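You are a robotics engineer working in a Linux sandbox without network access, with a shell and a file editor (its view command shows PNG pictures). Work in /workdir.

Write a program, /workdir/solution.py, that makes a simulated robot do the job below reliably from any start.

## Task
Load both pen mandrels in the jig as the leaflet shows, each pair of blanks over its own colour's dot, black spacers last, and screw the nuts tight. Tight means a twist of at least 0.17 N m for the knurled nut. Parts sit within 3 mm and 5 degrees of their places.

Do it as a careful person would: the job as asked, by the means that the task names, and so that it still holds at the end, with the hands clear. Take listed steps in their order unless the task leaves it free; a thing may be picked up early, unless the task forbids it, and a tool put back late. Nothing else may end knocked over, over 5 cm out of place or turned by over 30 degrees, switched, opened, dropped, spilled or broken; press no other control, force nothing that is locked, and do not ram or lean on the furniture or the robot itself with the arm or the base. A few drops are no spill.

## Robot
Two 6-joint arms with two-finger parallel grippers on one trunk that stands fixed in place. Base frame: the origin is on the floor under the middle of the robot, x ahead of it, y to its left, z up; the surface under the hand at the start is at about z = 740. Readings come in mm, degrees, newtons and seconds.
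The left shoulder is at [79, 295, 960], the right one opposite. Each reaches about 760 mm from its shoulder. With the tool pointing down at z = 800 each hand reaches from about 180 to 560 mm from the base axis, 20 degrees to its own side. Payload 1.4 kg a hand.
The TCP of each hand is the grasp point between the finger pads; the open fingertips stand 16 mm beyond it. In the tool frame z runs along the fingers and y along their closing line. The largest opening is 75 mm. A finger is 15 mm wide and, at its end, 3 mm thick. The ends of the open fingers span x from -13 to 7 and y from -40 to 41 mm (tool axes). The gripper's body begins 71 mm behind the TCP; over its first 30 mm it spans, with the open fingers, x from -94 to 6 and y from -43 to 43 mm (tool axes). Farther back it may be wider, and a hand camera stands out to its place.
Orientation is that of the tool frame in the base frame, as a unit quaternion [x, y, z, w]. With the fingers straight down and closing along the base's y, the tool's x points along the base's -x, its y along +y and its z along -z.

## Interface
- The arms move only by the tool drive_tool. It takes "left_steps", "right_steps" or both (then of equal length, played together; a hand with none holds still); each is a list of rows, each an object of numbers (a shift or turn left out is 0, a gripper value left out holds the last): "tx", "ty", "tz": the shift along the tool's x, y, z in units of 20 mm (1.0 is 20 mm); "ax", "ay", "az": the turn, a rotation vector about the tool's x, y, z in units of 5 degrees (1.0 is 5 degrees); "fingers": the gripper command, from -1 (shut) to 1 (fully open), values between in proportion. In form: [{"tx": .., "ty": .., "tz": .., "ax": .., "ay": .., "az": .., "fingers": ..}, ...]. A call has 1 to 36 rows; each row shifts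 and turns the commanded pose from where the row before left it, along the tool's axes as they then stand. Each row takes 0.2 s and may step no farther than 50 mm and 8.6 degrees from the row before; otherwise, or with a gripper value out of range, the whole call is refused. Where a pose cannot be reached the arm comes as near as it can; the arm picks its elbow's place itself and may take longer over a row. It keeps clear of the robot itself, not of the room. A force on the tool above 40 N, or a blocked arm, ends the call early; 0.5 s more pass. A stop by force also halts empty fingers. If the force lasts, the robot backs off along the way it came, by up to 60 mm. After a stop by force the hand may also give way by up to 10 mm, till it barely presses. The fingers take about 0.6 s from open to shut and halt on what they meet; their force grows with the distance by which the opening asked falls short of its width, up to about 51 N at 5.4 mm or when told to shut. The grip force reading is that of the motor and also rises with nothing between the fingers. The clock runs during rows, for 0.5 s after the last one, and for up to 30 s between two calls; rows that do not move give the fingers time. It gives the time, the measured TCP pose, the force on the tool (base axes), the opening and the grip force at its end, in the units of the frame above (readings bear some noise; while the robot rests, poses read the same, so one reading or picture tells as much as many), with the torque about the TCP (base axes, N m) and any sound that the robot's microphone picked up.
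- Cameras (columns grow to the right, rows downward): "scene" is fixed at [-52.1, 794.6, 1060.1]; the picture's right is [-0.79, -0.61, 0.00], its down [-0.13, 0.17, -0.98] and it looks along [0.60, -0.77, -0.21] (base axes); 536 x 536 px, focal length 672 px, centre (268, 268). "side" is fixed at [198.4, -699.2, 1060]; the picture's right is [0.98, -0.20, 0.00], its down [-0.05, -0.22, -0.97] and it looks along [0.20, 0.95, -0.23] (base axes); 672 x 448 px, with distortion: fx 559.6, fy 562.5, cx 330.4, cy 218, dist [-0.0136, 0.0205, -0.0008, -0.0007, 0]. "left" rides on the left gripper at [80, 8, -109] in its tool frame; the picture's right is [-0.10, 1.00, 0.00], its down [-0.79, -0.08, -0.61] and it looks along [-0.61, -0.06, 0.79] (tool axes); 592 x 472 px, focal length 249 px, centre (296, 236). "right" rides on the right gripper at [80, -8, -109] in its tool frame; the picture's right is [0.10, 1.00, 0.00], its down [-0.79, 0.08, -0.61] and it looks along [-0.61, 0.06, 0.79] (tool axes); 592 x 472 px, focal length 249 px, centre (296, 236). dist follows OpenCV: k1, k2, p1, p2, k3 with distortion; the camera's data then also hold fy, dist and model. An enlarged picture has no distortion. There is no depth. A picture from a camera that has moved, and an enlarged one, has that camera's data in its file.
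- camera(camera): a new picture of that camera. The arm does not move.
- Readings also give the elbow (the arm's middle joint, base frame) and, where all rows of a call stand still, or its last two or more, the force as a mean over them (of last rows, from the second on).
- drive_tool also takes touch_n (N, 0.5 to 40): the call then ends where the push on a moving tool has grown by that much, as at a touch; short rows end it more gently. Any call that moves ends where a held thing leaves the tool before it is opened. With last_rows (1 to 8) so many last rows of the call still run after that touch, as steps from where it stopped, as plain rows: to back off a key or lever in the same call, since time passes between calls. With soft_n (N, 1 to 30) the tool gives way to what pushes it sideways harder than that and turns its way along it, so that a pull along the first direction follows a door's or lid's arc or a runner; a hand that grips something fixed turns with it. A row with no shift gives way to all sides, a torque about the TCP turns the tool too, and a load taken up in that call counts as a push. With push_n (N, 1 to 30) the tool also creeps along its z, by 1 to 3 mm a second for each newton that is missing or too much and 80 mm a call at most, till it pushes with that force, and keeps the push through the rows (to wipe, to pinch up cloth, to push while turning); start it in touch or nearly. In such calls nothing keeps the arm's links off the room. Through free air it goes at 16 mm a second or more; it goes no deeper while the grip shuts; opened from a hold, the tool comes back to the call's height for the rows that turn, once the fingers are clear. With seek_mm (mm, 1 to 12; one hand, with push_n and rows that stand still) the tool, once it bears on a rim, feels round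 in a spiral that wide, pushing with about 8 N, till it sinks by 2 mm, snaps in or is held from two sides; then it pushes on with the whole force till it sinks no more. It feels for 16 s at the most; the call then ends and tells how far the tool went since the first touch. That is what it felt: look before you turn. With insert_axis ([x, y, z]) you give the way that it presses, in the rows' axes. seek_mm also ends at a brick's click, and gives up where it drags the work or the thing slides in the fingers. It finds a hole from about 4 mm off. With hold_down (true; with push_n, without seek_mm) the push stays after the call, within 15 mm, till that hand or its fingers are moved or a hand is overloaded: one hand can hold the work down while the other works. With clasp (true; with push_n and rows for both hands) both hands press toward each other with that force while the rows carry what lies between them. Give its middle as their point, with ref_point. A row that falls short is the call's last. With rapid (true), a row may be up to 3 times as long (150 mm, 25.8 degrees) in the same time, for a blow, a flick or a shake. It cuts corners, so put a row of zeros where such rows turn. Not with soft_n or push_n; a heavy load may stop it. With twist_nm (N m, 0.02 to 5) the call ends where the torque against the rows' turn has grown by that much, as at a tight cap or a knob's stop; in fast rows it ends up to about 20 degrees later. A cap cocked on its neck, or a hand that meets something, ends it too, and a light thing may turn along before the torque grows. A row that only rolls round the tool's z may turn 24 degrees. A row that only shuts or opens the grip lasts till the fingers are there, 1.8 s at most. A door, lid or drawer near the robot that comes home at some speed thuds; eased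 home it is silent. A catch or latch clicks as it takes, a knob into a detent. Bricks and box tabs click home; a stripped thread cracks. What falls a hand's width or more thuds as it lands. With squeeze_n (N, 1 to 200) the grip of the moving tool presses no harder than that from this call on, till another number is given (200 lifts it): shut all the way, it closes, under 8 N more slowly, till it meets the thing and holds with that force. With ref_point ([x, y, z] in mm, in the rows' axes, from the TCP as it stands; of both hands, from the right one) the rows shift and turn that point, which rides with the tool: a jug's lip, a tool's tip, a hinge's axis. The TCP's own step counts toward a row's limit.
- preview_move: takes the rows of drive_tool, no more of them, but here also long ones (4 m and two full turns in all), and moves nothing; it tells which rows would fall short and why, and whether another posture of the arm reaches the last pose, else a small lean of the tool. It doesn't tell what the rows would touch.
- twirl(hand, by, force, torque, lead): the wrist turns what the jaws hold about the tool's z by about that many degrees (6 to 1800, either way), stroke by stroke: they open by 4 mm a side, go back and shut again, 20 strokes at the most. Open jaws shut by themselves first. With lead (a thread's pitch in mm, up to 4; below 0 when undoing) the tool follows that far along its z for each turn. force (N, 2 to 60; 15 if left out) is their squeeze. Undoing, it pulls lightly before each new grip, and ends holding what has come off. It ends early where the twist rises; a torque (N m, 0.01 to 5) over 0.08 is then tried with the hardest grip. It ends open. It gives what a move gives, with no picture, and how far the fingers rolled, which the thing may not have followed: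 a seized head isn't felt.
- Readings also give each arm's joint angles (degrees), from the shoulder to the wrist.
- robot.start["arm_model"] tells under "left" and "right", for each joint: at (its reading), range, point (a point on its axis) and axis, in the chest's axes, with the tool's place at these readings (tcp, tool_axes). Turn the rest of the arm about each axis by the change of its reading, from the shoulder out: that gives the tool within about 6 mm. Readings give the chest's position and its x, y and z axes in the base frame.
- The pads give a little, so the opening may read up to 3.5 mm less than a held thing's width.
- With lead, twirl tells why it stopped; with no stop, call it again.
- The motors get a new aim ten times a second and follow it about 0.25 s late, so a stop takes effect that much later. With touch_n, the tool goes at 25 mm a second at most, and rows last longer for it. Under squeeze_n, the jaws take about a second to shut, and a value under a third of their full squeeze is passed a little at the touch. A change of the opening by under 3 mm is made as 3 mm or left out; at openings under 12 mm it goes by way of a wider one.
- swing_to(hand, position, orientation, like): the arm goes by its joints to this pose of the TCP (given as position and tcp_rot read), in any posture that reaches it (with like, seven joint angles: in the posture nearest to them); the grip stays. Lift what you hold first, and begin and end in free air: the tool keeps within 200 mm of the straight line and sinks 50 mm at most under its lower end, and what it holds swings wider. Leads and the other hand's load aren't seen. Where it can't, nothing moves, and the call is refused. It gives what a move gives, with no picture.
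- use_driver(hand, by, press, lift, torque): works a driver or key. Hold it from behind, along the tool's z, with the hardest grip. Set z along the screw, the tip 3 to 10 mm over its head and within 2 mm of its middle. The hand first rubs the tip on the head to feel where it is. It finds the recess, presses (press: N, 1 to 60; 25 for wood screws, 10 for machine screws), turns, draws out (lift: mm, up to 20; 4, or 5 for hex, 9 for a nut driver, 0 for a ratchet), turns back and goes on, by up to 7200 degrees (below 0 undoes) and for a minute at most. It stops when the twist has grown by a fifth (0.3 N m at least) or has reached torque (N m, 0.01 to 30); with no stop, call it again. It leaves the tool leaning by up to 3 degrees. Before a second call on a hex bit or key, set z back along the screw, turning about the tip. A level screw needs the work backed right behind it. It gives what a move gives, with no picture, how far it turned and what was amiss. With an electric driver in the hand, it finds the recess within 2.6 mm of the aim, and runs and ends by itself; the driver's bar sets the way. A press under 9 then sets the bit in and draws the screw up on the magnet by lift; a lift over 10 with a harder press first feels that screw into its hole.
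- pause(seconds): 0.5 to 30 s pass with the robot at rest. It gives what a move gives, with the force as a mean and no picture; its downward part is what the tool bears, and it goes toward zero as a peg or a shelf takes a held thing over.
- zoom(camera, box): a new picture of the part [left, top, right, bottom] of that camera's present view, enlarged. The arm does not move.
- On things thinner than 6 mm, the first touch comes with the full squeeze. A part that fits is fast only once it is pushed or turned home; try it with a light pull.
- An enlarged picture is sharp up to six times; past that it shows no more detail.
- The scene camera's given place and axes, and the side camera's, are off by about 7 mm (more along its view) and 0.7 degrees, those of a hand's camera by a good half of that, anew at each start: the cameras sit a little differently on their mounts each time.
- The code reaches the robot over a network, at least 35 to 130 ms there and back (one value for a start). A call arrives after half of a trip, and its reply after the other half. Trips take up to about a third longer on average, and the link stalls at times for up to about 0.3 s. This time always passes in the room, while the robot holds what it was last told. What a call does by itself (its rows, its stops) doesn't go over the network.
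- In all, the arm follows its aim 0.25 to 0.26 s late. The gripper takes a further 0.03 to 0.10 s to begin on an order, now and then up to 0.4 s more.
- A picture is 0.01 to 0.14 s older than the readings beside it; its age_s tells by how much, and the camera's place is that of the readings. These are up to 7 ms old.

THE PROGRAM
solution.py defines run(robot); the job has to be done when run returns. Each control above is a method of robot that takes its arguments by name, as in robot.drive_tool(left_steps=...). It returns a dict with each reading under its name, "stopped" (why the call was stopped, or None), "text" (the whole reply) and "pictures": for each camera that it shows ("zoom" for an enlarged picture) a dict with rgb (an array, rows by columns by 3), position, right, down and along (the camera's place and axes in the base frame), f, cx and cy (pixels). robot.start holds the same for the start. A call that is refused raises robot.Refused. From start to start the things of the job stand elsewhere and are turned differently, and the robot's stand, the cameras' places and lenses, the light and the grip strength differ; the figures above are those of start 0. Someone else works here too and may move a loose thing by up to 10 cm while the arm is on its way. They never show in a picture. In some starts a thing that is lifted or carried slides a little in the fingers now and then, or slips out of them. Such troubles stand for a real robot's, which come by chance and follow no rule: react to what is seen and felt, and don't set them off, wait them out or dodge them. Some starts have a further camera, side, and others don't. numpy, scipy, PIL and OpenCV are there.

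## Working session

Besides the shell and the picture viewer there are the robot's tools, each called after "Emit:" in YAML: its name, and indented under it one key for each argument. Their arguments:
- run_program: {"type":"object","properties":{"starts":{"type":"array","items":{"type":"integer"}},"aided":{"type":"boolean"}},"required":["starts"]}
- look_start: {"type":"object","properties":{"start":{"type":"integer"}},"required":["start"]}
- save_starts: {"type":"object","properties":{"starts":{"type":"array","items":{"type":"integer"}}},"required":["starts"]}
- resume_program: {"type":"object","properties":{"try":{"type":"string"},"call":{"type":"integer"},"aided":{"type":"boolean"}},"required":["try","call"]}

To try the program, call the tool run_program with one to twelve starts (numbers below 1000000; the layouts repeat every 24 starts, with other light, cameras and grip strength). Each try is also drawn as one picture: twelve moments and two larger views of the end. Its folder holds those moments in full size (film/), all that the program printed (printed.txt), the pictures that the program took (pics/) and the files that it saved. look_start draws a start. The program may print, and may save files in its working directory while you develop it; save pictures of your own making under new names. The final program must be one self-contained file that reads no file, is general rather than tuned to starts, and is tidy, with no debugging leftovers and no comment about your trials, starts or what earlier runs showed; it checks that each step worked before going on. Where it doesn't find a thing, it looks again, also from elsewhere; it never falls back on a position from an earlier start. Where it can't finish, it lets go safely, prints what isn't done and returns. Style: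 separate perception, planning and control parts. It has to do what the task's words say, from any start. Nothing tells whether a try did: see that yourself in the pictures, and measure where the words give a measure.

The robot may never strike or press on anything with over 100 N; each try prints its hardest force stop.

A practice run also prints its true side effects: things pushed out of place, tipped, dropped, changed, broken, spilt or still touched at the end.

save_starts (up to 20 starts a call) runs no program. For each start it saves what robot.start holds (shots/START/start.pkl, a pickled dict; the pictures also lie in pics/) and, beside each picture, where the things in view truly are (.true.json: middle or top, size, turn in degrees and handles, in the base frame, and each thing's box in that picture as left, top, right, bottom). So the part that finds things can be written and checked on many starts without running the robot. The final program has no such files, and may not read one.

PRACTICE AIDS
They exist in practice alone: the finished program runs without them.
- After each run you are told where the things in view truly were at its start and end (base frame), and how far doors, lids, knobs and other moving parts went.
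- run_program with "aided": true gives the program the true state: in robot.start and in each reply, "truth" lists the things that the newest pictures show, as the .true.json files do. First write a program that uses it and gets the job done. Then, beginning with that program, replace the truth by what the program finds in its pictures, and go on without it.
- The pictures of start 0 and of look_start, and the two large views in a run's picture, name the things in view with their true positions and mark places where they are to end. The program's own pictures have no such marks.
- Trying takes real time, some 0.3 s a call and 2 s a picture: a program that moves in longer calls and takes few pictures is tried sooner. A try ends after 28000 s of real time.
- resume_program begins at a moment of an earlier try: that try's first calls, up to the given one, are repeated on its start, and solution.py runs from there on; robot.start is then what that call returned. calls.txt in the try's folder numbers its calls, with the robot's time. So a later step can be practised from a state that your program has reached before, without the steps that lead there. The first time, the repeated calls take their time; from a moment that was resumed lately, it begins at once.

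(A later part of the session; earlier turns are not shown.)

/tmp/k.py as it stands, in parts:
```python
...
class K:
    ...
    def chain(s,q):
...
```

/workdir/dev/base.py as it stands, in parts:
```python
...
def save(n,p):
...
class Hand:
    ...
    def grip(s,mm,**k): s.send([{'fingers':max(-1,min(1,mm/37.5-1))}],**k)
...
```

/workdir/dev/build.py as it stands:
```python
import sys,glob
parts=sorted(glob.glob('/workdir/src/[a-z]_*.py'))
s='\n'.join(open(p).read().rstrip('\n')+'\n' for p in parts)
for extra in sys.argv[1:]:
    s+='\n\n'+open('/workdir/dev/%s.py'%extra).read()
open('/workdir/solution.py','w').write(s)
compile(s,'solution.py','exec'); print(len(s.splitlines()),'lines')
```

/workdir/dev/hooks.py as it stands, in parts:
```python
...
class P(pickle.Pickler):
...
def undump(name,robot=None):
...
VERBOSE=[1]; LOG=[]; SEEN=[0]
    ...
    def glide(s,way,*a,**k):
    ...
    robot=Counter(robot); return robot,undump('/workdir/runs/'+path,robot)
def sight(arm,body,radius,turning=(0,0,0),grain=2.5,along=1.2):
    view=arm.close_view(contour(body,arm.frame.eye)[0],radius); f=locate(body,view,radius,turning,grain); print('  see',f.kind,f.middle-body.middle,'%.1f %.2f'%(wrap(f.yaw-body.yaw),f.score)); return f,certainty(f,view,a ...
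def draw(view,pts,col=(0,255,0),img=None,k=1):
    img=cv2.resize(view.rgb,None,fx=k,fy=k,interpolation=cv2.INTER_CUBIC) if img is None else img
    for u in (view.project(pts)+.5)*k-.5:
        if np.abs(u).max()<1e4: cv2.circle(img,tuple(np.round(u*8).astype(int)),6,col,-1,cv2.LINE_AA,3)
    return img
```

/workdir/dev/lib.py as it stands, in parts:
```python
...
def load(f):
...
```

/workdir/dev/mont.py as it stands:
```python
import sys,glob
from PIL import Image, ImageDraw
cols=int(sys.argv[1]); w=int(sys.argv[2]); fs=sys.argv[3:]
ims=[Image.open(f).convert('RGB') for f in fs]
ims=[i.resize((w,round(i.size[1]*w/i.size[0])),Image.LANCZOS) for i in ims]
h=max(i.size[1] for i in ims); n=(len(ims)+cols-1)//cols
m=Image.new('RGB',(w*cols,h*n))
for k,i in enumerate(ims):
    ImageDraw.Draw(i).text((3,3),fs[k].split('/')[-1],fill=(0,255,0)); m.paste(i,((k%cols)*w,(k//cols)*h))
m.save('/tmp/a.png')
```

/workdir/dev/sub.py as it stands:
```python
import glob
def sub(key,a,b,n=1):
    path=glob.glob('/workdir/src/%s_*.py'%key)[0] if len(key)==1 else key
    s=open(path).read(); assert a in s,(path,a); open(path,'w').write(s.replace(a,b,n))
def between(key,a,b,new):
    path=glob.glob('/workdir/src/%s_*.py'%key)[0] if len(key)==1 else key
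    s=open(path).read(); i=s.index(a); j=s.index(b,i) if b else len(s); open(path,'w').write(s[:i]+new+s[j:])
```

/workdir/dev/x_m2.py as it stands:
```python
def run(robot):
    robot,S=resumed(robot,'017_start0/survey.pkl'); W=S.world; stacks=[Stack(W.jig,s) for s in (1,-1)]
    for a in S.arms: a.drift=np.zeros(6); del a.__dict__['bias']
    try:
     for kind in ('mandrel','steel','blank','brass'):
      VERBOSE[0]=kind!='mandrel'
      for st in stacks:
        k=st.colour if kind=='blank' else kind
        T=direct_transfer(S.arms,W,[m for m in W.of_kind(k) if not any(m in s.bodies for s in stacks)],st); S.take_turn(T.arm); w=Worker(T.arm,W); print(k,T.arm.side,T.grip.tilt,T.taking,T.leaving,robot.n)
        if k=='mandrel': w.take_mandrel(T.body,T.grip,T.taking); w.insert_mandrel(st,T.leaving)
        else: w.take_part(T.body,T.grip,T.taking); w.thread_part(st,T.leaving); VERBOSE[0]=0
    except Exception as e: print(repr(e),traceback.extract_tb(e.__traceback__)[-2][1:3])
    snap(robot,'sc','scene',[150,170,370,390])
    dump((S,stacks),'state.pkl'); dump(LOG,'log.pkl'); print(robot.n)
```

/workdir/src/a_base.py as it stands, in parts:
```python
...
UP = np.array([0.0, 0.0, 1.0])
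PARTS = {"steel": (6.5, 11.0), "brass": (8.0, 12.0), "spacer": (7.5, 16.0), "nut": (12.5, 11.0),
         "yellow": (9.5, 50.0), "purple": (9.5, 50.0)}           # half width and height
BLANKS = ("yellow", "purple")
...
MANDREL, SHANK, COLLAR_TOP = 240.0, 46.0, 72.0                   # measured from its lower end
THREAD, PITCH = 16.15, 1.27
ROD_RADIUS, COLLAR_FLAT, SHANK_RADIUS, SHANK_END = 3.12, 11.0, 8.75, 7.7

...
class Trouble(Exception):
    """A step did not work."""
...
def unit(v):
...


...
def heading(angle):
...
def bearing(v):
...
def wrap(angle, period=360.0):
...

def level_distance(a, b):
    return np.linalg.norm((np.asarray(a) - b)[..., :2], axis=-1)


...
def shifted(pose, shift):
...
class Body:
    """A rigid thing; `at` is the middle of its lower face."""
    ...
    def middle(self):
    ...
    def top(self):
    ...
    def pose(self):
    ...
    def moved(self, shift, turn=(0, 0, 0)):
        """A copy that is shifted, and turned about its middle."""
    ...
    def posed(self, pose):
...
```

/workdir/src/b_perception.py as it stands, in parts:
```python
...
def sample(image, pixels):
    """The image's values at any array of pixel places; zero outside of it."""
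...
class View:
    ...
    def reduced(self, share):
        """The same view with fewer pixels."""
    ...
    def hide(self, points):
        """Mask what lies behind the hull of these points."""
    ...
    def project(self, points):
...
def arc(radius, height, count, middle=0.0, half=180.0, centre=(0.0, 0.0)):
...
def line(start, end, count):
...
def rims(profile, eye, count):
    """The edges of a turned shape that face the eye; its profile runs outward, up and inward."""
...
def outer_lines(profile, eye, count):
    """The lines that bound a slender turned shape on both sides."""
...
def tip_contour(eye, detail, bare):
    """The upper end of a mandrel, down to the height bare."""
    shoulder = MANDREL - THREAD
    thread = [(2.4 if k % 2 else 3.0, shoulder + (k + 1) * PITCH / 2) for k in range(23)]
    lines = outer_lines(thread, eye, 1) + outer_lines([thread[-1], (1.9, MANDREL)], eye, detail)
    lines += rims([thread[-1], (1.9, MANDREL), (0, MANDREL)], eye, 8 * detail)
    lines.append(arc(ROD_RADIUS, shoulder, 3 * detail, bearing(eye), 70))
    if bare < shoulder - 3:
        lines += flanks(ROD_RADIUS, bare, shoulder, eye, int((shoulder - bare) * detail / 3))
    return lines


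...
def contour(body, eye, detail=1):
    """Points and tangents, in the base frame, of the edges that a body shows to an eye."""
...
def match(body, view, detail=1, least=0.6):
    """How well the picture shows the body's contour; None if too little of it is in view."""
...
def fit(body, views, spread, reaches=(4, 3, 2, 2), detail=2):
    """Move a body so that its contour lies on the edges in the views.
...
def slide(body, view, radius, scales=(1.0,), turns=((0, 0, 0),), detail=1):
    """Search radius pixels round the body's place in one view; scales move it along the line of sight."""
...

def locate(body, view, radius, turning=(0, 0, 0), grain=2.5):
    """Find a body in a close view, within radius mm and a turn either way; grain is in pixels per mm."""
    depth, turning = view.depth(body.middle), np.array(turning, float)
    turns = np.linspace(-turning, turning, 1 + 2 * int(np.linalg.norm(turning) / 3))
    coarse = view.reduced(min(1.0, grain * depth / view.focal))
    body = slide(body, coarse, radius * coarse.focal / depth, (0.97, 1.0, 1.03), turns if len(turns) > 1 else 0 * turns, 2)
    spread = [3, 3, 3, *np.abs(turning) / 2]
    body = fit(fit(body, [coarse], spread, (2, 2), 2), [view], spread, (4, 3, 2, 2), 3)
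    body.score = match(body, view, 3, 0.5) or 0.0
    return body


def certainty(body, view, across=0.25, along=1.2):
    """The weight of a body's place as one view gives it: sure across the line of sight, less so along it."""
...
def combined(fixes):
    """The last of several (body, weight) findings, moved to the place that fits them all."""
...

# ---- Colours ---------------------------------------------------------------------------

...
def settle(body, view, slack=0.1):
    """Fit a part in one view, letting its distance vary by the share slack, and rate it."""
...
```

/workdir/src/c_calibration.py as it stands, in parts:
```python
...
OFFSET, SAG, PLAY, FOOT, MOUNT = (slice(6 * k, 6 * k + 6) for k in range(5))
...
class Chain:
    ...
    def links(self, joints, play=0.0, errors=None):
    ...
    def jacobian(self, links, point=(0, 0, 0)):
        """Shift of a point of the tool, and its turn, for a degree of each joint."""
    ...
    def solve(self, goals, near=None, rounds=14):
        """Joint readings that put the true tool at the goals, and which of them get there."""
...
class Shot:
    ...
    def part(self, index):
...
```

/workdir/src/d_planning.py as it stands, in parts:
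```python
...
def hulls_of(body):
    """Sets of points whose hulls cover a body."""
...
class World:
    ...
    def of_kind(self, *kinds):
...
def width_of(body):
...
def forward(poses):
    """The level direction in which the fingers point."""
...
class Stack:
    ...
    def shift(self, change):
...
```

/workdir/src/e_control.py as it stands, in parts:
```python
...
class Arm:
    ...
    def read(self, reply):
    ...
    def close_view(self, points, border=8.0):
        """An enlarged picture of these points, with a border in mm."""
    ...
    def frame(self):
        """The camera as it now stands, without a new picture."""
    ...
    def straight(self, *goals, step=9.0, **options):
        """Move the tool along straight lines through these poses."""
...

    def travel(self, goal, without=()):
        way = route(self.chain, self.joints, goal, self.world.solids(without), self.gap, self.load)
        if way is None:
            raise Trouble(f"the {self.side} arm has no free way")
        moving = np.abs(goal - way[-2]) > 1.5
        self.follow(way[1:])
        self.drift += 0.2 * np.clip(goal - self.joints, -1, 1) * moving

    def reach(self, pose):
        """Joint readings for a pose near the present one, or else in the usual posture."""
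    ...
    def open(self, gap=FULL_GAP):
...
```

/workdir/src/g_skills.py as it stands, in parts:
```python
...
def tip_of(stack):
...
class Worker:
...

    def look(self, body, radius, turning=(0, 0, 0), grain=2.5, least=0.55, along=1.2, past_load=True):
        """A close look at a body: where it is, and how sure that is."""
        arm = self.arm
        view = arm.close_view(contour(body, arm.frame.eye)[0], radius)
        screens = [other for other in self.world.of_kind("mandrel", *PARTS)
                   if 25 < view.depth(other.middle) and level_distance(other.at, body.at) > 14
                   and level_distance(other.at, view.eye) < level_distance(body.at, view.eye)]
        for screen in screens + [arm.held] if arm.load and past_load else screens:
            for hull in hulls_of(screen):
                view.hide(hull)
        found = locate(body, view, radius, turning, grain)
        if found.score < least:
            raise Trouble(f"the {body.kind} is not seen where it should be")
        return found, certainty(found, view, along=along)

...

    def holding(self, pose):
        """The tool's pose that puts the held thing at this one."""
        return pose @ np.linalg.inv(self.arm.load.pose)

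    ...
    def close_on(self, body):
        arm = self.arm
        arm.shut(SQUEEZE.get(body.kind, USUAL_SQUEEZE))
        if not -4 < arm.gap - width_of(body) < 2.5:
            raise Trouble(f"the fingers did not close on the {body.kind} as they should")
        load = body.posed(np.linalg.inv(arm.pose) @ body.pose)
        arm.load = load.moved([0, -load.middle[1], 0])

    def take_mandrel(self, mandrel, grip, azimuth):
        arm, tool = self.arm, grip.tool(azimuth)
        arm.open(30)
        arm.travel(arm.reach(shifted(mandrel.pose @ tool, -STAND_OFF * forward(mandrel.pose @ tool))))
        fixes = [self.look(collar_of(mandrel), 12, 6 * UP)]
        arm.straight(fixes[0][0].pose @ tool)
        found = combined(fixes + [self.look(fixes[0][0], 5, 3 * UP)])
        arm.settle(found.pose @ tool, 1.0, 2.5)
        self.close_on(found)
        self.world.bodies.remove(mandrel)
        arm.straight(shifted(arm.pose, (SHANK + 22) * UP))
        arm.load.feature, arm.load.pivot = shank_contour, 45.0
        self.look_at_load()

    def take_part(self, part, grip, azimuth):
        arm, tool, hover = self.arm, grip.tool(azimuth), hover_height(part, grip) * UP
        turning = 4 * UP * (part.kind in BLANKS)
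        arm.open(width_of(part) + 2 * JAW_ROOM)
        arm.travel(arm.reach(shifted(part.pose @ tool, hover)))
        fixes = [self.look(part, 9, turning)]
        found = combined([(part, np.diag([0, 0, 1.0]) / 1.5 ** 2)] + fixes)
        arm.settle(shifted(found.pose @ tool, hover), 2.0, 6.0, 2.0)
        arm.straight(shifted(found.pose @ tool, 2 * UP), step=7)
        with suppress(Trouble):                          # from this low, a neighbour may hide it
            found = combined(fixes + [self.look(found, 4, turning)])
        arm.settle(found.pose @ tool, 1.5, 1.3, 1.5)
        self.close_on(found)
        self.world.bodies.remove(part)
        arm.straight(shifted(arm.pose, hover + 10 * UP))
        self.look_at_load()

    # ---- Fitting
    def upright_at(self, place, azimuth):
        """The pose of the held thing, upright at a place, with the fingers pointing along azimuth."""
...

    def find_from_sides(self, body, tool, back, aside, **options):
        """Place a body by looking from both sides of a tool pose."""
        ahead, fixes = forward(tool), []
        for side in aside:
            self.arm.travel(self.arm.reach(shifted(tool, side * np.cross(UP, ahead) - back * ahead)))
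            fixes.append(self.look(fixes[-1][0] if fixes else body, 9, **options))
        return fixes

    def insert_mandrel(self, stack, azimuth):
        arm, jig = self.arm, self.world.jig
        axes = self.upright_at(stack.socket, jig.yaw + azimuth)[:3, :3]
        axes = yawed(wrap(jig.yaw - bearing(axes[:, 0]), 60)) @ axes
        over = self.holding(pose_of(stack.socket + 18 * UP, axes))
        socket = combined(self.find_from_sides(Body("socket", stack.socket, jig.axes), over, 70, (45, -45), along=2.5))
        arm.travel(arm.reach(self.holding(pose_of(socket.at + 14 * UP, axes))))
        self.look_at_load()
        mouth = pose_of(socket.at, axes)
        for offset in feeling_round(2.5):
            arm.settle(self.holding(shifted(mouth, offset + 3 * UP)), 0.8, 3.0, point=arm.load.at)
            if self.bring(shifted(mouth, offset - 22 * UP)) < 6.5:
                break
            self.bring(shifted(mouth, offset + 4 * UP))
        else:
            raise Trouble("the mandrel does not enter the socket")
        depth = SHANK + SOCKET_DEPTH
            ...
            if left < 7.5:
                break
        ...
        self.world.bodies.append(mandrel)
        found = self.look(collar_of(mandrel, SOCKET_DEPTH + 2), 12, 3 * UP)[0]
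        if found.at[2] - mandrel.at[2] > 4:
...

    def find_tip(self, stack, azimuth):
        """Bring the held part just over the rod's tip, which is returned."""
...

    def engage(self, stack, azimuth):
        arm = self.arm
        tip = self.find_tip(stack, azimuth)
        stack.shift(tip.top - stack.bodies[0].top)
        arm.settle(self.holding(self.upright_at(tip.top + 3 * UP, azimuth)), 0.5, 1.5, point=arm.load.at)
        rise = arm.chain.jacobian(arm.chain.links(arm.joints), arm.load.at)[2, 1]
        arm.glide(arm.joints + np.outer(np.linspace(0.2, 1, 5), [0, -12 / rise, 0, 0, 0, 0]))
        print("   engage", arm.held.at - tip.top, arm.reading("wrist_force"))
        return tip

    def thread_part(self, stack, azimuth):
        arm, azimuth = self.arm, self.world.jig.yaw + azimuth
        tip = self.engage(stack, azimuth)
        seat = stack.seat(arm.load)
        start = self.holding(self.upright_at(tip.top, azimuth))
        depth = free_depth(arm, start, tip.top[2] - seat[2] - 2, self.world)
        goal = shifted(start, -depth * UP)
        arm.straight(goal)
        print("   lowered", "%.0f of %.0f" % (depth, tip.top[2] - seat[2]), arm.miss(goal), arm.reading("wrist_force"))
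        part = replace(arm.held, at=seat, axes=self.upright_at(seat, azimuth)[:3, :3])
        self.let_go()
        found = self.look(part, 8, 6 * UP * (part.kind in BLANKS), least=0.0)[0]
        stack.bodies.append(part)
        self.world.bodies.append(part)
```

```bash
cd /workdir/runs/023_start0; python3 ../../dev/mont.py 4 400 see_016.jpg see_017.jpg see_018.jpg see_021.jpg see_033.jpg see_036.jpg see_049.jpg see_054.jpg
```

```text
(no output)
```

View /tmp/a.png

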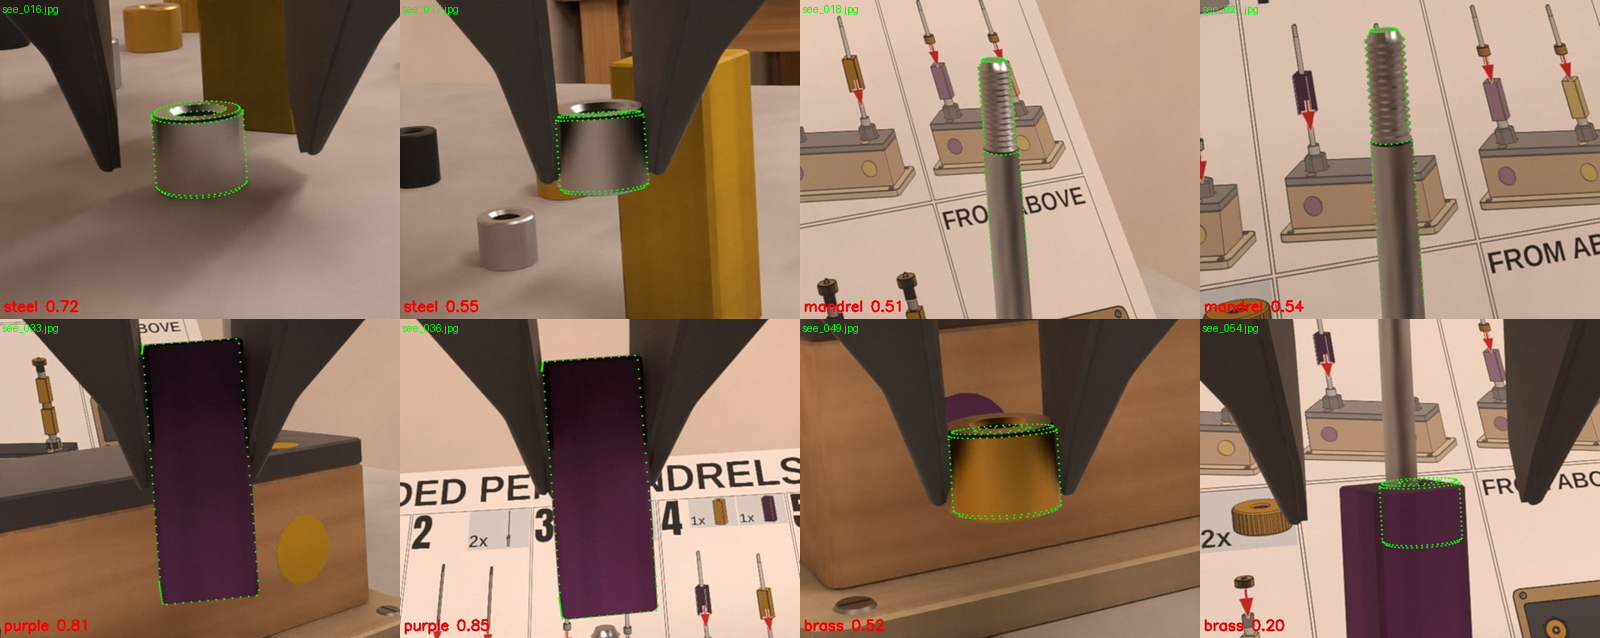

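```bash
cd /workdir && cat > dev/ev_see.py <<'E'
exec(open('/workdir/dev/lib.py').read()); exec(open('/workdir/dev/hooks.py').read()); VERBOSE[0]=0
L=[l for d in sys.argv[1:] for l in undump(d+'/log.pkl') if l[0]=='see']
def along(f,b,v): return (f.middle-b.middle)@unit(b.middle-v.eye)
i=0
while i<len(L):
    _,n,b,f,v,a,k=L[i]
    if b.kind in PARTS and b.at[2]<745 and i+2<len(L) and L[i+2][2].kind==b.kind:
        g=locate(f,L[i+1][4],4); tri=combined([(f,certainty(f,v,along=50)),(g,certainty(g,L[i+1][4],along=50))]); h=L[i+2][2]; hv=L[i+2][4]; hf=locate(h,hv,4)
        print(n,b.kind,'size-tri: hover %.1f grip %.1f (%.2f)'%(along(f,tri,v),along(g,tri,L[i+1][4]),g.score),'z %.1f'%(tri.at[2]-740),'| in hand',(hf.middle-h.middle)@hv.axes,'%.2f'%hf.score); i+=3
    elif b.kind=='mandrel' and b.pivot>200 and i+3<len(L):
        ids=(i,i+1,i+3); F=[locate(L[j][2],L[j][4],8,grain=5) for j in ids]; tri=combined([(f,certainty(f,L[j][4],along=50)) for f,j in zip(F,ids)])
        print(n,'   tip size-tri',np.array([along(f,tri,L[j][4]) for f,j in zip(F,ids)]),'across',np.array([np.cross(f.middle-tri.middle,unit(f.middle-L[j][4].eye))@L[j][4].axes[:,:2] for f,j in zip(F,ids)]).ravel(),tri.top); i+=4
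    else: i+=1
E
python3 dev/ev_see.py runs/023_start0
```

```text
15 steel size-tri: hover -0.4 grip -1.3 (0.72) z 1.3 | in hand [ 0.95  1.21 -1.96] 0.69
18    tip size-tri [1.38 5.2  4.53] across [ 0.16  0.17 -0.07  0.17 -0.1  -0.35] [487.22 157.08 990.02]
23 steel size-tri: hover -4.1 grip -2.0 (0.43) z -1.1 | in hand [0.16 0.57 0.14] 0.60
26    tip size-tri [12.15  9.58  8.53] across [ 1.18  0.68 -0.84  0.47 -0.33 -1.29] [482.27  40.81 992.87]
31 purple size-tri: hover 1.3 grip 0.8 (0.88) z 1.2 | in hand [-0.17  0.46  0.22] 0.85
34    tip size-tri [4.41 5.58 5.11] across [ 0.35  0.14 -0.17  0.15 -0.18 -0.33] [486.38 158.26 989.98]
39 yellow size-tri: hover 2.3 grip 1.6 (0.77) z 0.5 | in hand [-0.37  0.76 -0.12] 0.81
42    tip size-tri [-0.76  3.37  2.41] across [-0.63  0.16  0.9   0.31 -0.29 -0.33] [488.3   46.81 989.18]
47 brass size-tri: hover 3.8 grip 3.7 (0.82) z 2.6 | in hand [-0.44  0.66 -0.71] 0.67
50    tip size-tri [4.12 4.87 4.08] across [ 0.27  0.03 -0.23  0.07 -0.05 -0.13] [487.26 157.35 989.64]
55 brass size-tri: hover 0.7 grip 1.0 (0.87) z 0.0 | in hand [0.57 1.04 0.36] 0.75
58    tip size-tri [3.7  0.43 0.1 ] across [ 0.74  0.06 -0.37  0.1  -0.39 -0.23] [488.38  46.53 988.49]
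```

```bash
cd /workdir && cat > /tmp/v.py <<'E'
exec(open('/workdir/dev/lib.py').read()); exec(open('/workdir/dev/hooks.py').read()); VERBOSE[0]=0
L=undump('runs/023_start0/log.pkl')
for lo,hi in ((26,29),(42,45)):
  k=[i for i,l in enumerate(L) if l[0]=='see' and l[1] in (lo,hi)]
  for l in L[k[0]-1:k[1]+1]:
    if l[0]=='glide': print('  glide',len(l[3]),'last steps',(l[3][-1]-np.vstack([l[2],l[3]])[-3]),'total',l[3][-1]-l[2],'err',l[5]-l[3][-1])
    elif l[0]=='see' and l[2].kind=='mandrel': print('see',l[1],l[3].top,'%.2f'%l[3].score,l[4].eye)
S,_=undump('runs/023_start0/state.pkl')
for a in S.arms: print(a.chain.errors[PLAY],a.chain.errors[OFFSET],a.chain.errors[MOUNT])
E
python3 /tmp/v.py; cd runs/023_start0;  python3 ../../dev/mont.py 3 400 see_026.jpg see_027.jpg see_029.jpg
```

```text
  glide 24 last steps [-0.2  -0.18 -3.28  2.76  0.08 -0.44] total [  0.45   5.32 -70.09  64.99   0.92   0.33] err [ 0.01 -0.05 -0.4   0.53  0.2  -0.1 ]
see 26 [492.67  45.93 988.89] 0.55 [ 353.89  -31.01 1057.66]
  glide 8 last steps [-2.9   1.35  0.18  0.04 -1.11 -4.3 ] total [-10.23   0.32   0.14  -0.45  -7.23  -7.29] err [-0.17 -0.16  0.7  -0.47  0.07 -0.17]
see 27 [486.98  47.81 988.19] 0.53 [ 404.8   -92.08 1053.56]
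  glide 6 last steps [ 1.6   0.03  0.69 -0.78  1.05  1.2 ] total [ 4.91 -0.28  2.59 -2.56  3.26  3.66] err [ 0.33  0.01  0.18 -0.29  0.37  0.04]
see 29 [486.77  47.3  989.34] 0.51 [ 383.03  -59.49 1042.29]
  glide 46 last steps [ 0.14  0.34 -1.37  1.06  1.05  1.09] total [  9.07  21.54 -88.06  68.15  67.52  70.08] err [ 0.06  0.82 -1.34  0.29 -0.35  0.2 ]
see 42 [487.33  46.73 988.94] 0.56 [ 331.17   70.34 1055.98]
  glide 15 last steps [-0.64 -2.15  3.59 -1.76 -0.36 -0.62] total [ -6.75 -22.59  37.8  -18.55  -3.83  -6.48] err [-0.02  0.58 -0.98  0.52  0.06 -0.05]
see 43 [491.66  47.72 988.68] 0.54 [ 330.46   -9.97 1057.13]
  glide 7 last steps [ 0.66  3.47 -4.64  1.5   0.42  0.65] total [  2.62  11.21 -14.09   4.06   1.7    2.45] err [ 0.2   0.21 -0.47  0.45 -0.01 -0.13]
see 45 [490.38  47.33 987.97] 0.58 [ 344.76   33.44 1042.17]
[-0.17 -0.06 -0.03 -0.06 -0.11 -0.07] [ 0.37  0.53 -0.17  0.9   2.47  1.35] [ 4.64  0.9   1.39 -0.26 -0.49 -0.11]
[-0.14 -0.04 -0.   -0.03 -0.12 -0.05] [0.38 0.06 0.38 0.29 1.02 2.47] [-6.61  2.99  1.97  0.25 -0.21 -0.03]
```

View /tmp/a.png

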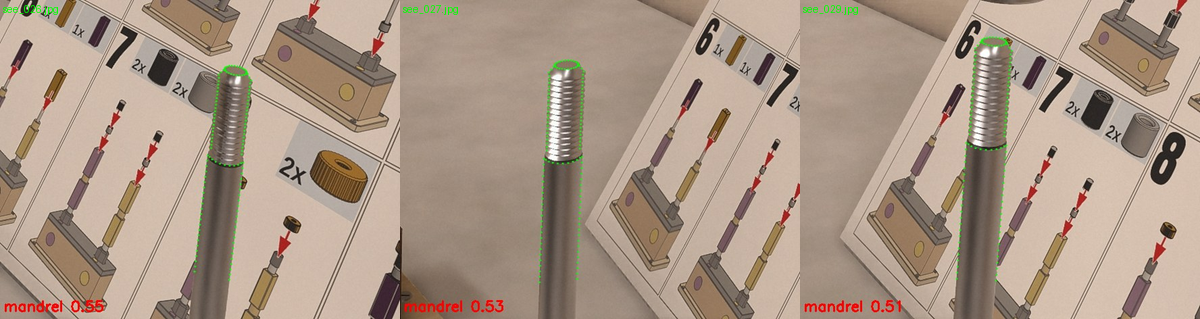

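```bash
cd /workdir && cat > /tmp/v.py <<'E'
exec(open('/workdir/dev/lib.py').read()); exec(open('/workdir/dev/hooks.py').read()); VERBOSE[0]=0
L={l[1]:l for l in undump('runs/023_start0/log.pkl') if l[0]=='see'}
for i in (18,34,50,58):
    ids=(i,i+1,i+3); F=[locate(L[j][2],L[j][4],8,grain=5) for j in ids]; tri=combined([(f,certainty(f,L[j][4],along=50)) for f,j in zip(F,ids)])
    for f,j in zip(F,ids):
        v=L[j][4]; u=unit(f.middle-v.eye); b=f.moved(u*((tri.middle-f.middle)@u)); side=unit(np.cross(UP,b.at-v.eye)); lg=np.log(v.rgb.astype(np.float32)+20); g=v.rgb.astype(np.float32)
        def prof(x,z,im=g): return sample(im,v.project(b.at+np.multiply.outer(x,side)+np.multiply.outer(z,UP)))
        X,Z=np.meshgrid(np.arange(-4,4,.02),np.arange(205,222,.2)); r=[]
        for im in (lg,g):
          p=np.abs(np.diff(cv2.GaussianBlur(prof(X,Z,im),(0,0),4),axis=1)).sum(2).mean(0); r.append(((p[-80:].argmax()+len(p)-80)-p[:80].argmax())*.01)
        X,Z=np.meshgrid(np.r_[np.arange(-2.9,-2.5,.1),np.arange(2.5,2.9,.1)],np.arange(225,238,.02)); p=prof(X,Z).mean(2); p-=p.mean(0); P=np.arange(1.1,1.4,.002); zz=Z[:,0]
        A=np.abs((np.hanning(len(zz))*np.exp(2j*np.pi*zz/P[:,None]))@p).sum(1)
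        X,Z=np.meshgrid(np.arange(-1,1,.1),np.arange(238,242,.02)); p=np.abs(np.diff(cv2.GaussianBlur(prof(X,Z),(0,0),4),axis=0)).sum(2).mean(1)
        print(j,'radius log/lin',np.round(r,2),'pitch %.3f'%P[A.argmax()],'elev %.0f'%np.degrees(np.arcsin(-u[2])),'dist %.0f'%np.linalg.norm(b.middle-v.eye))
E
python3 /tmp/v.py
```

```text
18 radius log/lin [3.08 3.1 ] pitch 1.100 elev 16 dist 172
19 radius log/lin [3.12 3.13] pitch 1.100 elev 15 dist 168
21 radius log/lin [3.08 3.09] pitch 1.100 elev 12 dist 150
34 radius log/lin [3.08 3.1 ] pitch 1.376 elev 21 dist 167
35 radius log/lin [3.05 3.07] pitch 1.220 elev 22 dist 162
37 radius log/lin [3.12 3.11] pitch 1.100 elev 19 dist 147
50 radius log/lin [3.11 3.12] pitch 1.100 elev 16 dist 175
51 radius log/lin [3.29 3.27] pitch 1.100 elev 17 dist 167
53 radius log/lin [3.09 3.09] pitch 1.100 elev 13 dist 153
58 radius log/lin [3.09 3.1 ] pitch 1.100 elev 22 dist 170
59 radius log/lin [3.09 3.11] pitch 1.100 elev 23 dist 165
61 radius log/lin [3.1  3.11] pitch 1.100 elev 20 dist 149
```

```bash
cd /workdir && cat > /tmp/v.py <<'E'
exec(open('/workdir/dev/lib.py').read()); exec(open('/workdir/dev/hooks.py').read()); VERBOSE[0]=0
L={l[1]:l for l in undump('runs/023_start0/log.pkl') if l[0]=='see'}; out=[]
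for i in (18,34,50,58):
    ids=(i,i+1,i+3); F=[locate(L[j][2],L[j][4],8,grain=5) for j in ids]; tri=combined([(f,certainty(f,L[j][4],along=50)) for f,j in zip(F,ids)])
    for f,j in list(zip(F,ids))[2:]:
        v=L[j][4]; u=unit(f.middle-v.eye); b=f.moved(u*((tri.middle-f.middle)@u)); side=unit(np.cross(UP,b.at-v.eye)); k=36
        X,Z=np.meshgrid(np.arange(-4.5,4.5,1/k),np.arange(241.5,221,-1/k)); px=v.project(b.at+X[...,None]*side+Z[...,None]*UP).astype(np.float32)
        img=cv2.remap(v.rgb,px,None,cv2.INTER_CUBIC); P=contour(b,v.eye,3)[0]; n=np.cross(side,UP); t=((b.at-v.eye)@n)/((P-v.eye)@n); Q=v.eye+(P-v.eye)*t[:,None]-b.at
        for q in Q: cv2.circle(img,(int((q@side+4.5)*k),int((241.5-q[2])*k)),2,(0,255,0),-1)
        for z in range(222,242): cv2.line(img,(0,int((241.5-z)*k)),(18 if z%5==0 else 7,int((241.5-z)*k)),(255,0,0))
        out.append(img)
Image.fromarray(np.hstack(out)).save('/tmp/a.png')
E
python3 /tmp/v.py
```

```text
(no output)
```

View /tmp/a.png

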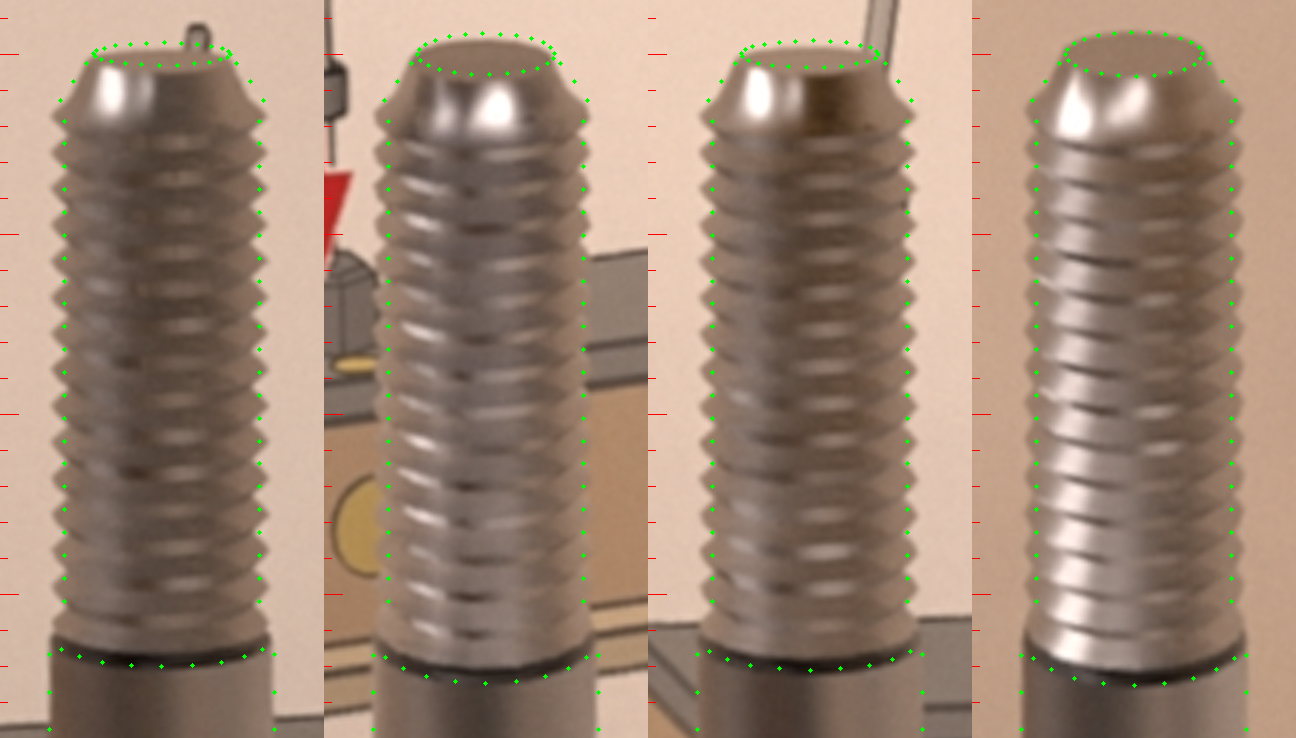

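```bash
cd /workdir && python3 - <<'E'
exec(open('/workdir/dev/sub.py').read())
sub('a','THREAD, PITCH = 16.15, 1.27','THREAD, PITCH = 16.0, 1.0')
sub('a','SHANK_END = 3.12,','SHANK_END = 3.1,')
between('b','    thread = [(2.4','    if bare <','''    thread = [(3.0 if k % 2 else 2.47, MANDREL - 1.1 - k * PITCH / 2) for k in range(28, -1, -1)]
    lines = outer_lines(thread, eye, 1) + outer_lines([thread[-1], (1.92, MANDREL)], eye, detail)
    lines += rims([thread[-1], (1.92, MANDREL), (0, MANDREL)], eye, 6 * detail)
    lines.append(arc(ROD_RADIUS, shoulder, 3 * detail, bearing(eye), 70))
''')
E
python3 dev/ev_see.py runs/023_start0 | grep tip
```

```text
18    tip size-tri [ 3.2  -0.64 -0.33] across [ 0.33  0.15 -0.16  0.15 -0.18 -0.34] [487.21 157.07 989.94]
26    tip size-tri [6.89 7.81 6.45] across [ 1.06  0.67 -0.76  0.48 -0.29 -1.27] [482.21  40.77 992.76]
34    tip size-tri [-0.72  0.25 -1.03] across [ 0.32  0.12 -0.16  0.13 -0.16 -0.3 ] [486.49 158.22 989.69]
42    tip size-tri [-2.54 -2.41  1.21] across [-0.57  0.16  0.79  0.3  -0.25 -0.33] [488.31  46.81 989.05]
50    tip size-tri [-1.34 -0.97 -1.14] across [ 0.25  0.03 -0.22  0.07 -0.03 -0.13] [487.27 157.33 989.44]
58    tip size-tri [-2.5  -1.07 -1.78] across [ 0.65  0.06 -0.35  0.09 -0.32 -0.21] [488.47  46.5  988.32]
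```

```bash
cd /workdir && python3 - <<'E'
exec(open('/workdir/dev/sub.py').read())
between('b','def locate','# ---- Colours','''def locate(body, view, radius, turning=(0, 0, 0), farther=0.03):
    """Find a body in a close view: within radius mm, a turn either way and a share of its distance."""
    depth, turning = view.depth(body.middle), np.array(turning, float)
    turns = np.outer(evenly(np.linalg.norm(turning), 3.0), unit(turning))
    fine = body.kind == "mandrel" and body.middle[2] - body.at[2] > COLLAR_TOP
    coarse = view.reduced(min(1.0, (6.0 if fine else 2.5) * depth / view.focal))
    body = slide(body, coarse, radius * coarse.focal / depth, 1 + evenly(farther, 0.015 if fine else 0.03), turns, 2)
    spread = [3, 3, 3, *np.abs(turning) / 2]
    body = fit(fit(body, [coarse], spread, (2, 2), 2), [view], spread, (3, 2, 2) if fine else (4, 3, 2, 2), 3)
    body.score = match(body, view, 3, 0.5) or 0.0
    return body


@dataclass
class Fix:
    """A body as one look found it; its place is less sure along the line of sight than across it."""
    body: Body
    sight: np.ndarray
    along: float = 1.0

    def weight(self, blur):
        """blur is how far the hand's readings may have strayed since the look."""
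        across, along = 0.12 ** 2 + blur ** 2, self.along ** 2 + blur ** 2
        return np.eye(3) / across + np.outer(self.sight, self.sight) * (1 / along - 1 / across)


def combined(fixes, blur=0.8):
    """The body of the last fix, moved to the place that fits them all."""
    weights = np.array([fix.weight(blur * (fix is not fixes[-1])) for fix in fixes])
    places = np.array([fix.body.middle for fix in fixes])
    trust = np.ones(len(fixes))
    for _ in range(4):
        place = np.linalg.solve(np.einsum("n,nij->ij", trust, weights), np.einsum("n,nij,nj->i", trust, weights, places))
        trust = 1 / (1 + np.einsum("ni,nij,nj->n", places - place, weights, places - place) / 5)
    return fixes[-1].body.moved(place - places[-1])


''')
sub('a','def level_distance','''def evenly(limit, step):
    """Values from -limit to limit, about step apart, with zero among them."""
    count = int(limit / step + 0.5)
    return np.arange(-count, count + 1) * limit / max(count, 1)


def level_distance''')
between('g','    def look(','    def holding','''    def look(self, body, radius, turning=(0, 0, 0), farther=0.03, least=0.55, held=False):
        """A close look at a body that lies within radius mm of where it is thought to be."""
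        arm = self.arm
        view = arm.close_view(contour(body, arm.frame.eye)[0], radius)
        screens = [other for other in self.world.of_kind("mandrel", *PARTS) if level_distance(other.at, body.at) > 14
                   and level_distance(other.at, view.eye) < level_distance(body.at, view.eye)]
        for screen in screens + [arm.held] if arm.load and not held else screens:
            for hull in hulls_of(screen):
                view.hide(hull)
        found = locate(body, view, radius, turning, farther)
        if found.score < least:
            raise Trouble(f"the {body.kind} is not seen where it should be")
        return Fix(found, unit(found.middle - view.eye), 1.0 if body.kind in PARTS or body.feature else 2.0)

    def look_at_load(self):
        """Correct where the held thing sits between the fingers."""
        arm = self.arm
        if not -4 < arm.gap - width_of(arm.load) < 2.5:
            raise Trouble(f"the {arm.load.kind} is not in the hand")
        fix = self.look(arm.held, 6, farther=0.0, least=0.4, held=True)
        found = combined([Fix(arm.held, fix.sight, 0.5), replace(fix, along=1.6)], 0.5)
        found = found.moved(np.cross(fix.sight, np.cross(fix.body.middle - found.middle, fix.sight)))
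        arm.load = found.posed(np.linalg.inv(arm.pose) @ found.pose)

''')
sub('g','''        arm.load = load.moved([0, -load.middle[1], 0])
''','''        askew = wrap(bearing(load.axes[1]), 90) * (body.kind in BLANKS)
        arm.load = load.moved([0, -load.middle[1], 0], askew * load.axes[:, 2])
''')
sub('g','''        arm.straight(fixes[0][0].pose @ tool)
        found = combined(fixes + [self.look(fixes[0][0], 5, 3 * UP)])''','''        arm.straight(fixes[0].body.pose @ tool)
        found = combined(fixes + [self.look(fixes[0].body, 5, 3 * UP)])''')
between('g','        fixes = [self.look(part, 9','        self.close_on(found)\n        self.world.bodies.remove(part)','''        fixes = [self.look(part, 9, turning)]
        found = combined([Fix(part, UP, 0.0), *fixes], 3.0)
        arm.settle(shifted(found.pose @ tool, hover), 2.0, 6.0, 2.0)
        arm.straight(shifted(found.pose @ tool, 2 * UP), step=7)
        for _ in range(2):
            arm.settle(found.pose @ tool, 1.6, 1.4, 1.5)
            with suppress(Trouble):                      # from this low, a neighbour may hide it
                fixes.append(self.look(found, 4, farther=0.0, least=0.45))
                found = combined(fixes)
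            if np.linalg.norm(arm.miss(found.pose @ tool)[:3]) < 2.2:
                break
''')
sub('g','''    def find_from_sides(self, body, tool, back, aside, **options):
        """Place a body by looking from both sides of a tool pose."""
        ahead, fixes = forward(tool), []
        for side in aside:
            self.arm.travel(self.arm.reach(shifted(tool, side * np.cross(UP, ahead) - back * ahead)))
            fixes.append(self.look(fixes[-1][0] if fixes else body, 9, **options))
        return fixes
''','''    def find_socket(self, stack, tool):
        """Place a socket by looking past the held mandrel on both sides."""
        socket, ahead, fixes = Body("socket", stack.socket, self.world.jig.axes), forward(tool), []
        for side in (45, -45):
            self.arm.travel(self.arm.reach(shifted(tool, side * np.cross(UP, ahead) - 70 * ahead)))
            fixes.append(self.look(socket, 9))
        return combined(fixes)
''')
sub('g','''combined(self.find_from_sides(Body("socket", stack.socket, jig.axes), over, 70, (45, -45), along=2.5))''','self.find_socket(stack, over)')
sub('g','12, 3 * UP)[0]','12, 3 * UP).body')
between('g','    def find_tip','    def thread_part','''    def engage(self, stack, azimuth):
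        """Put the held part's bore over the rod's tip."""
        arm, tip = self.arm, tip_of(stack)

        def over(rise, ahead=0.0):
            return self.holding(self.upright_at(tip.top + rise * UP + ahead * heading(azimuth), azimuth))

        arm.travel(arm.reach(over(30)))
        fixes = [self.look(tip, 8, least=0.3)]
        for ahead in (0.0, 0.0, -2.0, 2.0, -3.5, 3.5):
            tip = combined(fixes)
            arm.straight(over(8, ahead))
            self.look_at_load()
            for _ in range(4):
                fixes.append(self.look(tip, 3, least=0.3))
                tip = combined(fixes)
                miss = arm.miss(over(3, ahead), arm.load.at)
                if np.hypot(*miss[:2]) < 0.8 and abs(miss[2]) < 2:
                    break
                arm.settle(over(3, ahead), 0.5, 1.5, point=arm.load.at)
            stack.shift(tip.top - stack.bodies[0].top)
            arm.nod(12)
            print("   engage", ahead, miss[:3], arm.held.at - tip.top, np.array([(f.body.middle - tip.middle) @ f.sight for f in fixes]).round(1))
            if tip.top[2] - arm.held.at[2] > 4.5:
                return tip
            arm.nod(-14)
        raise Trouble(f"the {arm.load.kind} does not go onto the rod")

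''')
sub('g',"        found = self.look(part, 8, 6 * UP * (part.kind in BLANKS), least=0.0)[0]\n","        self.look(part, 8, 6 * UP * (part.kind in BLANKS), least=0.0)\n")
sub('e','    def travel(','''    def nod(self, depth):
        """Lower the hand by the shoulder alone, so that no other joint strays."""
        rise = self.chain.jacobian(self.chain.links(self.joints))[2, 1]
        self.glide(self.joints + np.outer(np.linspace(0.2, 1, 5), [0, -depth / rise, 0, 0, 0, 0]))

    def travel(''')
E
python3 - <<'E'
s=open('/workdir/dev/x_m2.py').read()
s=s.replace("('mandrel','steel','blank','brass')","('mandrel','steel','blank','brass','blank','steel','spacer')").replace("VERBOSE[0]=kind!='mandrel'","VERBOSE[0]=0").replace("T.arm.side,T.grip.tilt,T.taking,T.leaving,robot.n","T.arm.side[0],T.grip.tilt,T.leaving,robot.n,SEEN[0]")
open('/workdir/dev/x_m2.py','w').write(s)
s=open('/workdir/dev/hooks.py').read(); i=s.index('def sight('); j=s.index('def draw'); open('/workdir/dev/hooks.py','w').write(s[:i]+s[j:])
E
sed -i 's/arm.miss(goal), arm.reading("wrist_force"))/arm.miss(goal)[:3].round(1))/' src/g_skills.py; python3 dev/build.py hooks x_m2
```

```text
2004 lines
```

Emit:
resume_program:
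  try: "runs/017_start0"
  call: 71

```text
start 0: the program ran to its end; ended at 355 s after 89 calls; force stops 0; side effects: pm bush2a is still touched; picture: runs/024_start0/film.png
truly, at the start (base frame, mm): pen mandrel middle [486.0, 350.0, 871.0], turned -90.0 degrees; steel bushing middle [390.0, 17.0, 745.0], turned -148.0 degrees; purple pen blank middle [404.0, 116.0, 765.0], turned -113.0 degrees; brass bushing middle [403.0, -38.0, 746.0], turned -87.0 degrees; purple pen blank middle [300.0, 341.0, 765.0], turned -142.0 degrees; steel bushing middle [318.0, -14.0, 745.0], turned 45.0 degrees; black spacer middle [289.0, -52.0, 748.0], turned -99.0 degrees; pen mandrel middle [554.0, 350.0, 871.0], turned -90.0 degrees; steel bushing middle [366.0, -24.0, 745.0], turned 74.0 degrees; yellow pen blank middle [395.0, 262.0, 765.0], turned 150.0 degrees; brass bushing middle [395.0, 177.0, 746.0], turned -77.0 degrees; yellow pen blank middle [338.0, 39.0, 765.0], turned -7.0 degrees; steel bushing middle [334.0, 80.0, 745.0], turned -108.0 degrees; black spacer middle [454.0, -39.0, 748.0], turned -95.0 degrees; knurled nut middle [298.0, -175.0, 745.0], turned 119.0 degrees; knurled nut middle [407.0, -80.0, 745.0], turned -141.0 degrees
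truly, at the end (base frame, mm): pen mandrel middle [490.0, 155.0, 871.0], turned -92.0 degrees; steel bushing middle [390.0, 17.0, 745.0], turned -148.0 degrees; purple pen blank middle [404.0, 116.0, 765.0], turned -113.0 degrees; brass bushing middle [403.0, -38.0, 746.0], turned -87.0 degrees; purple pen blank middle [300.0, 341.0, 765.0], turned -142.0 degrees; steel bushing middle [318.0, -14.0, 745.0], turned 45.0 degrees; black spacer middle [289.0, -52.0, 748.0], turned -99.0 degrees; pen mandrel middle [490.0, 45.0, 871.0], turned -150.0 degrees; steel bushing middle [490.0, 46.0, 1031.0], turned 72.0 degrees; yellow pen blank middle [395.0, 262.0, 765.0], turned 150.0 degrees; brass bushing middle [395.0, 177.0, 746.0], turned -77.0 degrees; yellow pen blank middle [338.0, 39.0, 765.0], turned -7.0 degrees; steel bushing middle [490.0, 155.0, 829.0], turned -69.0 degrees; black spacer middle [454.0, -39.0, 748.0], turned -95.0 degrees; knurled nut middle [298.0, -175.0, 745.0], turned 119.0 degrees; knurled nut middle [407.0, -80.0, 745.0], turned -141.0 degrees
mandrel l 62 350.0 0 0
mandrel l 62 320.0 28 7
steel l 45 340.0 52 14
   engage 0.0 [-0.08 -0.54 -1.11] [ 1.16  0.25 -4.78] [0. 0.]
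   lowered 118 of 168 [-0.9  0.1 -3.9]
steel r 45 40.0 76 21
Trouble('the mandrel is not seen where it should be') (1887, 'engage')
89
```

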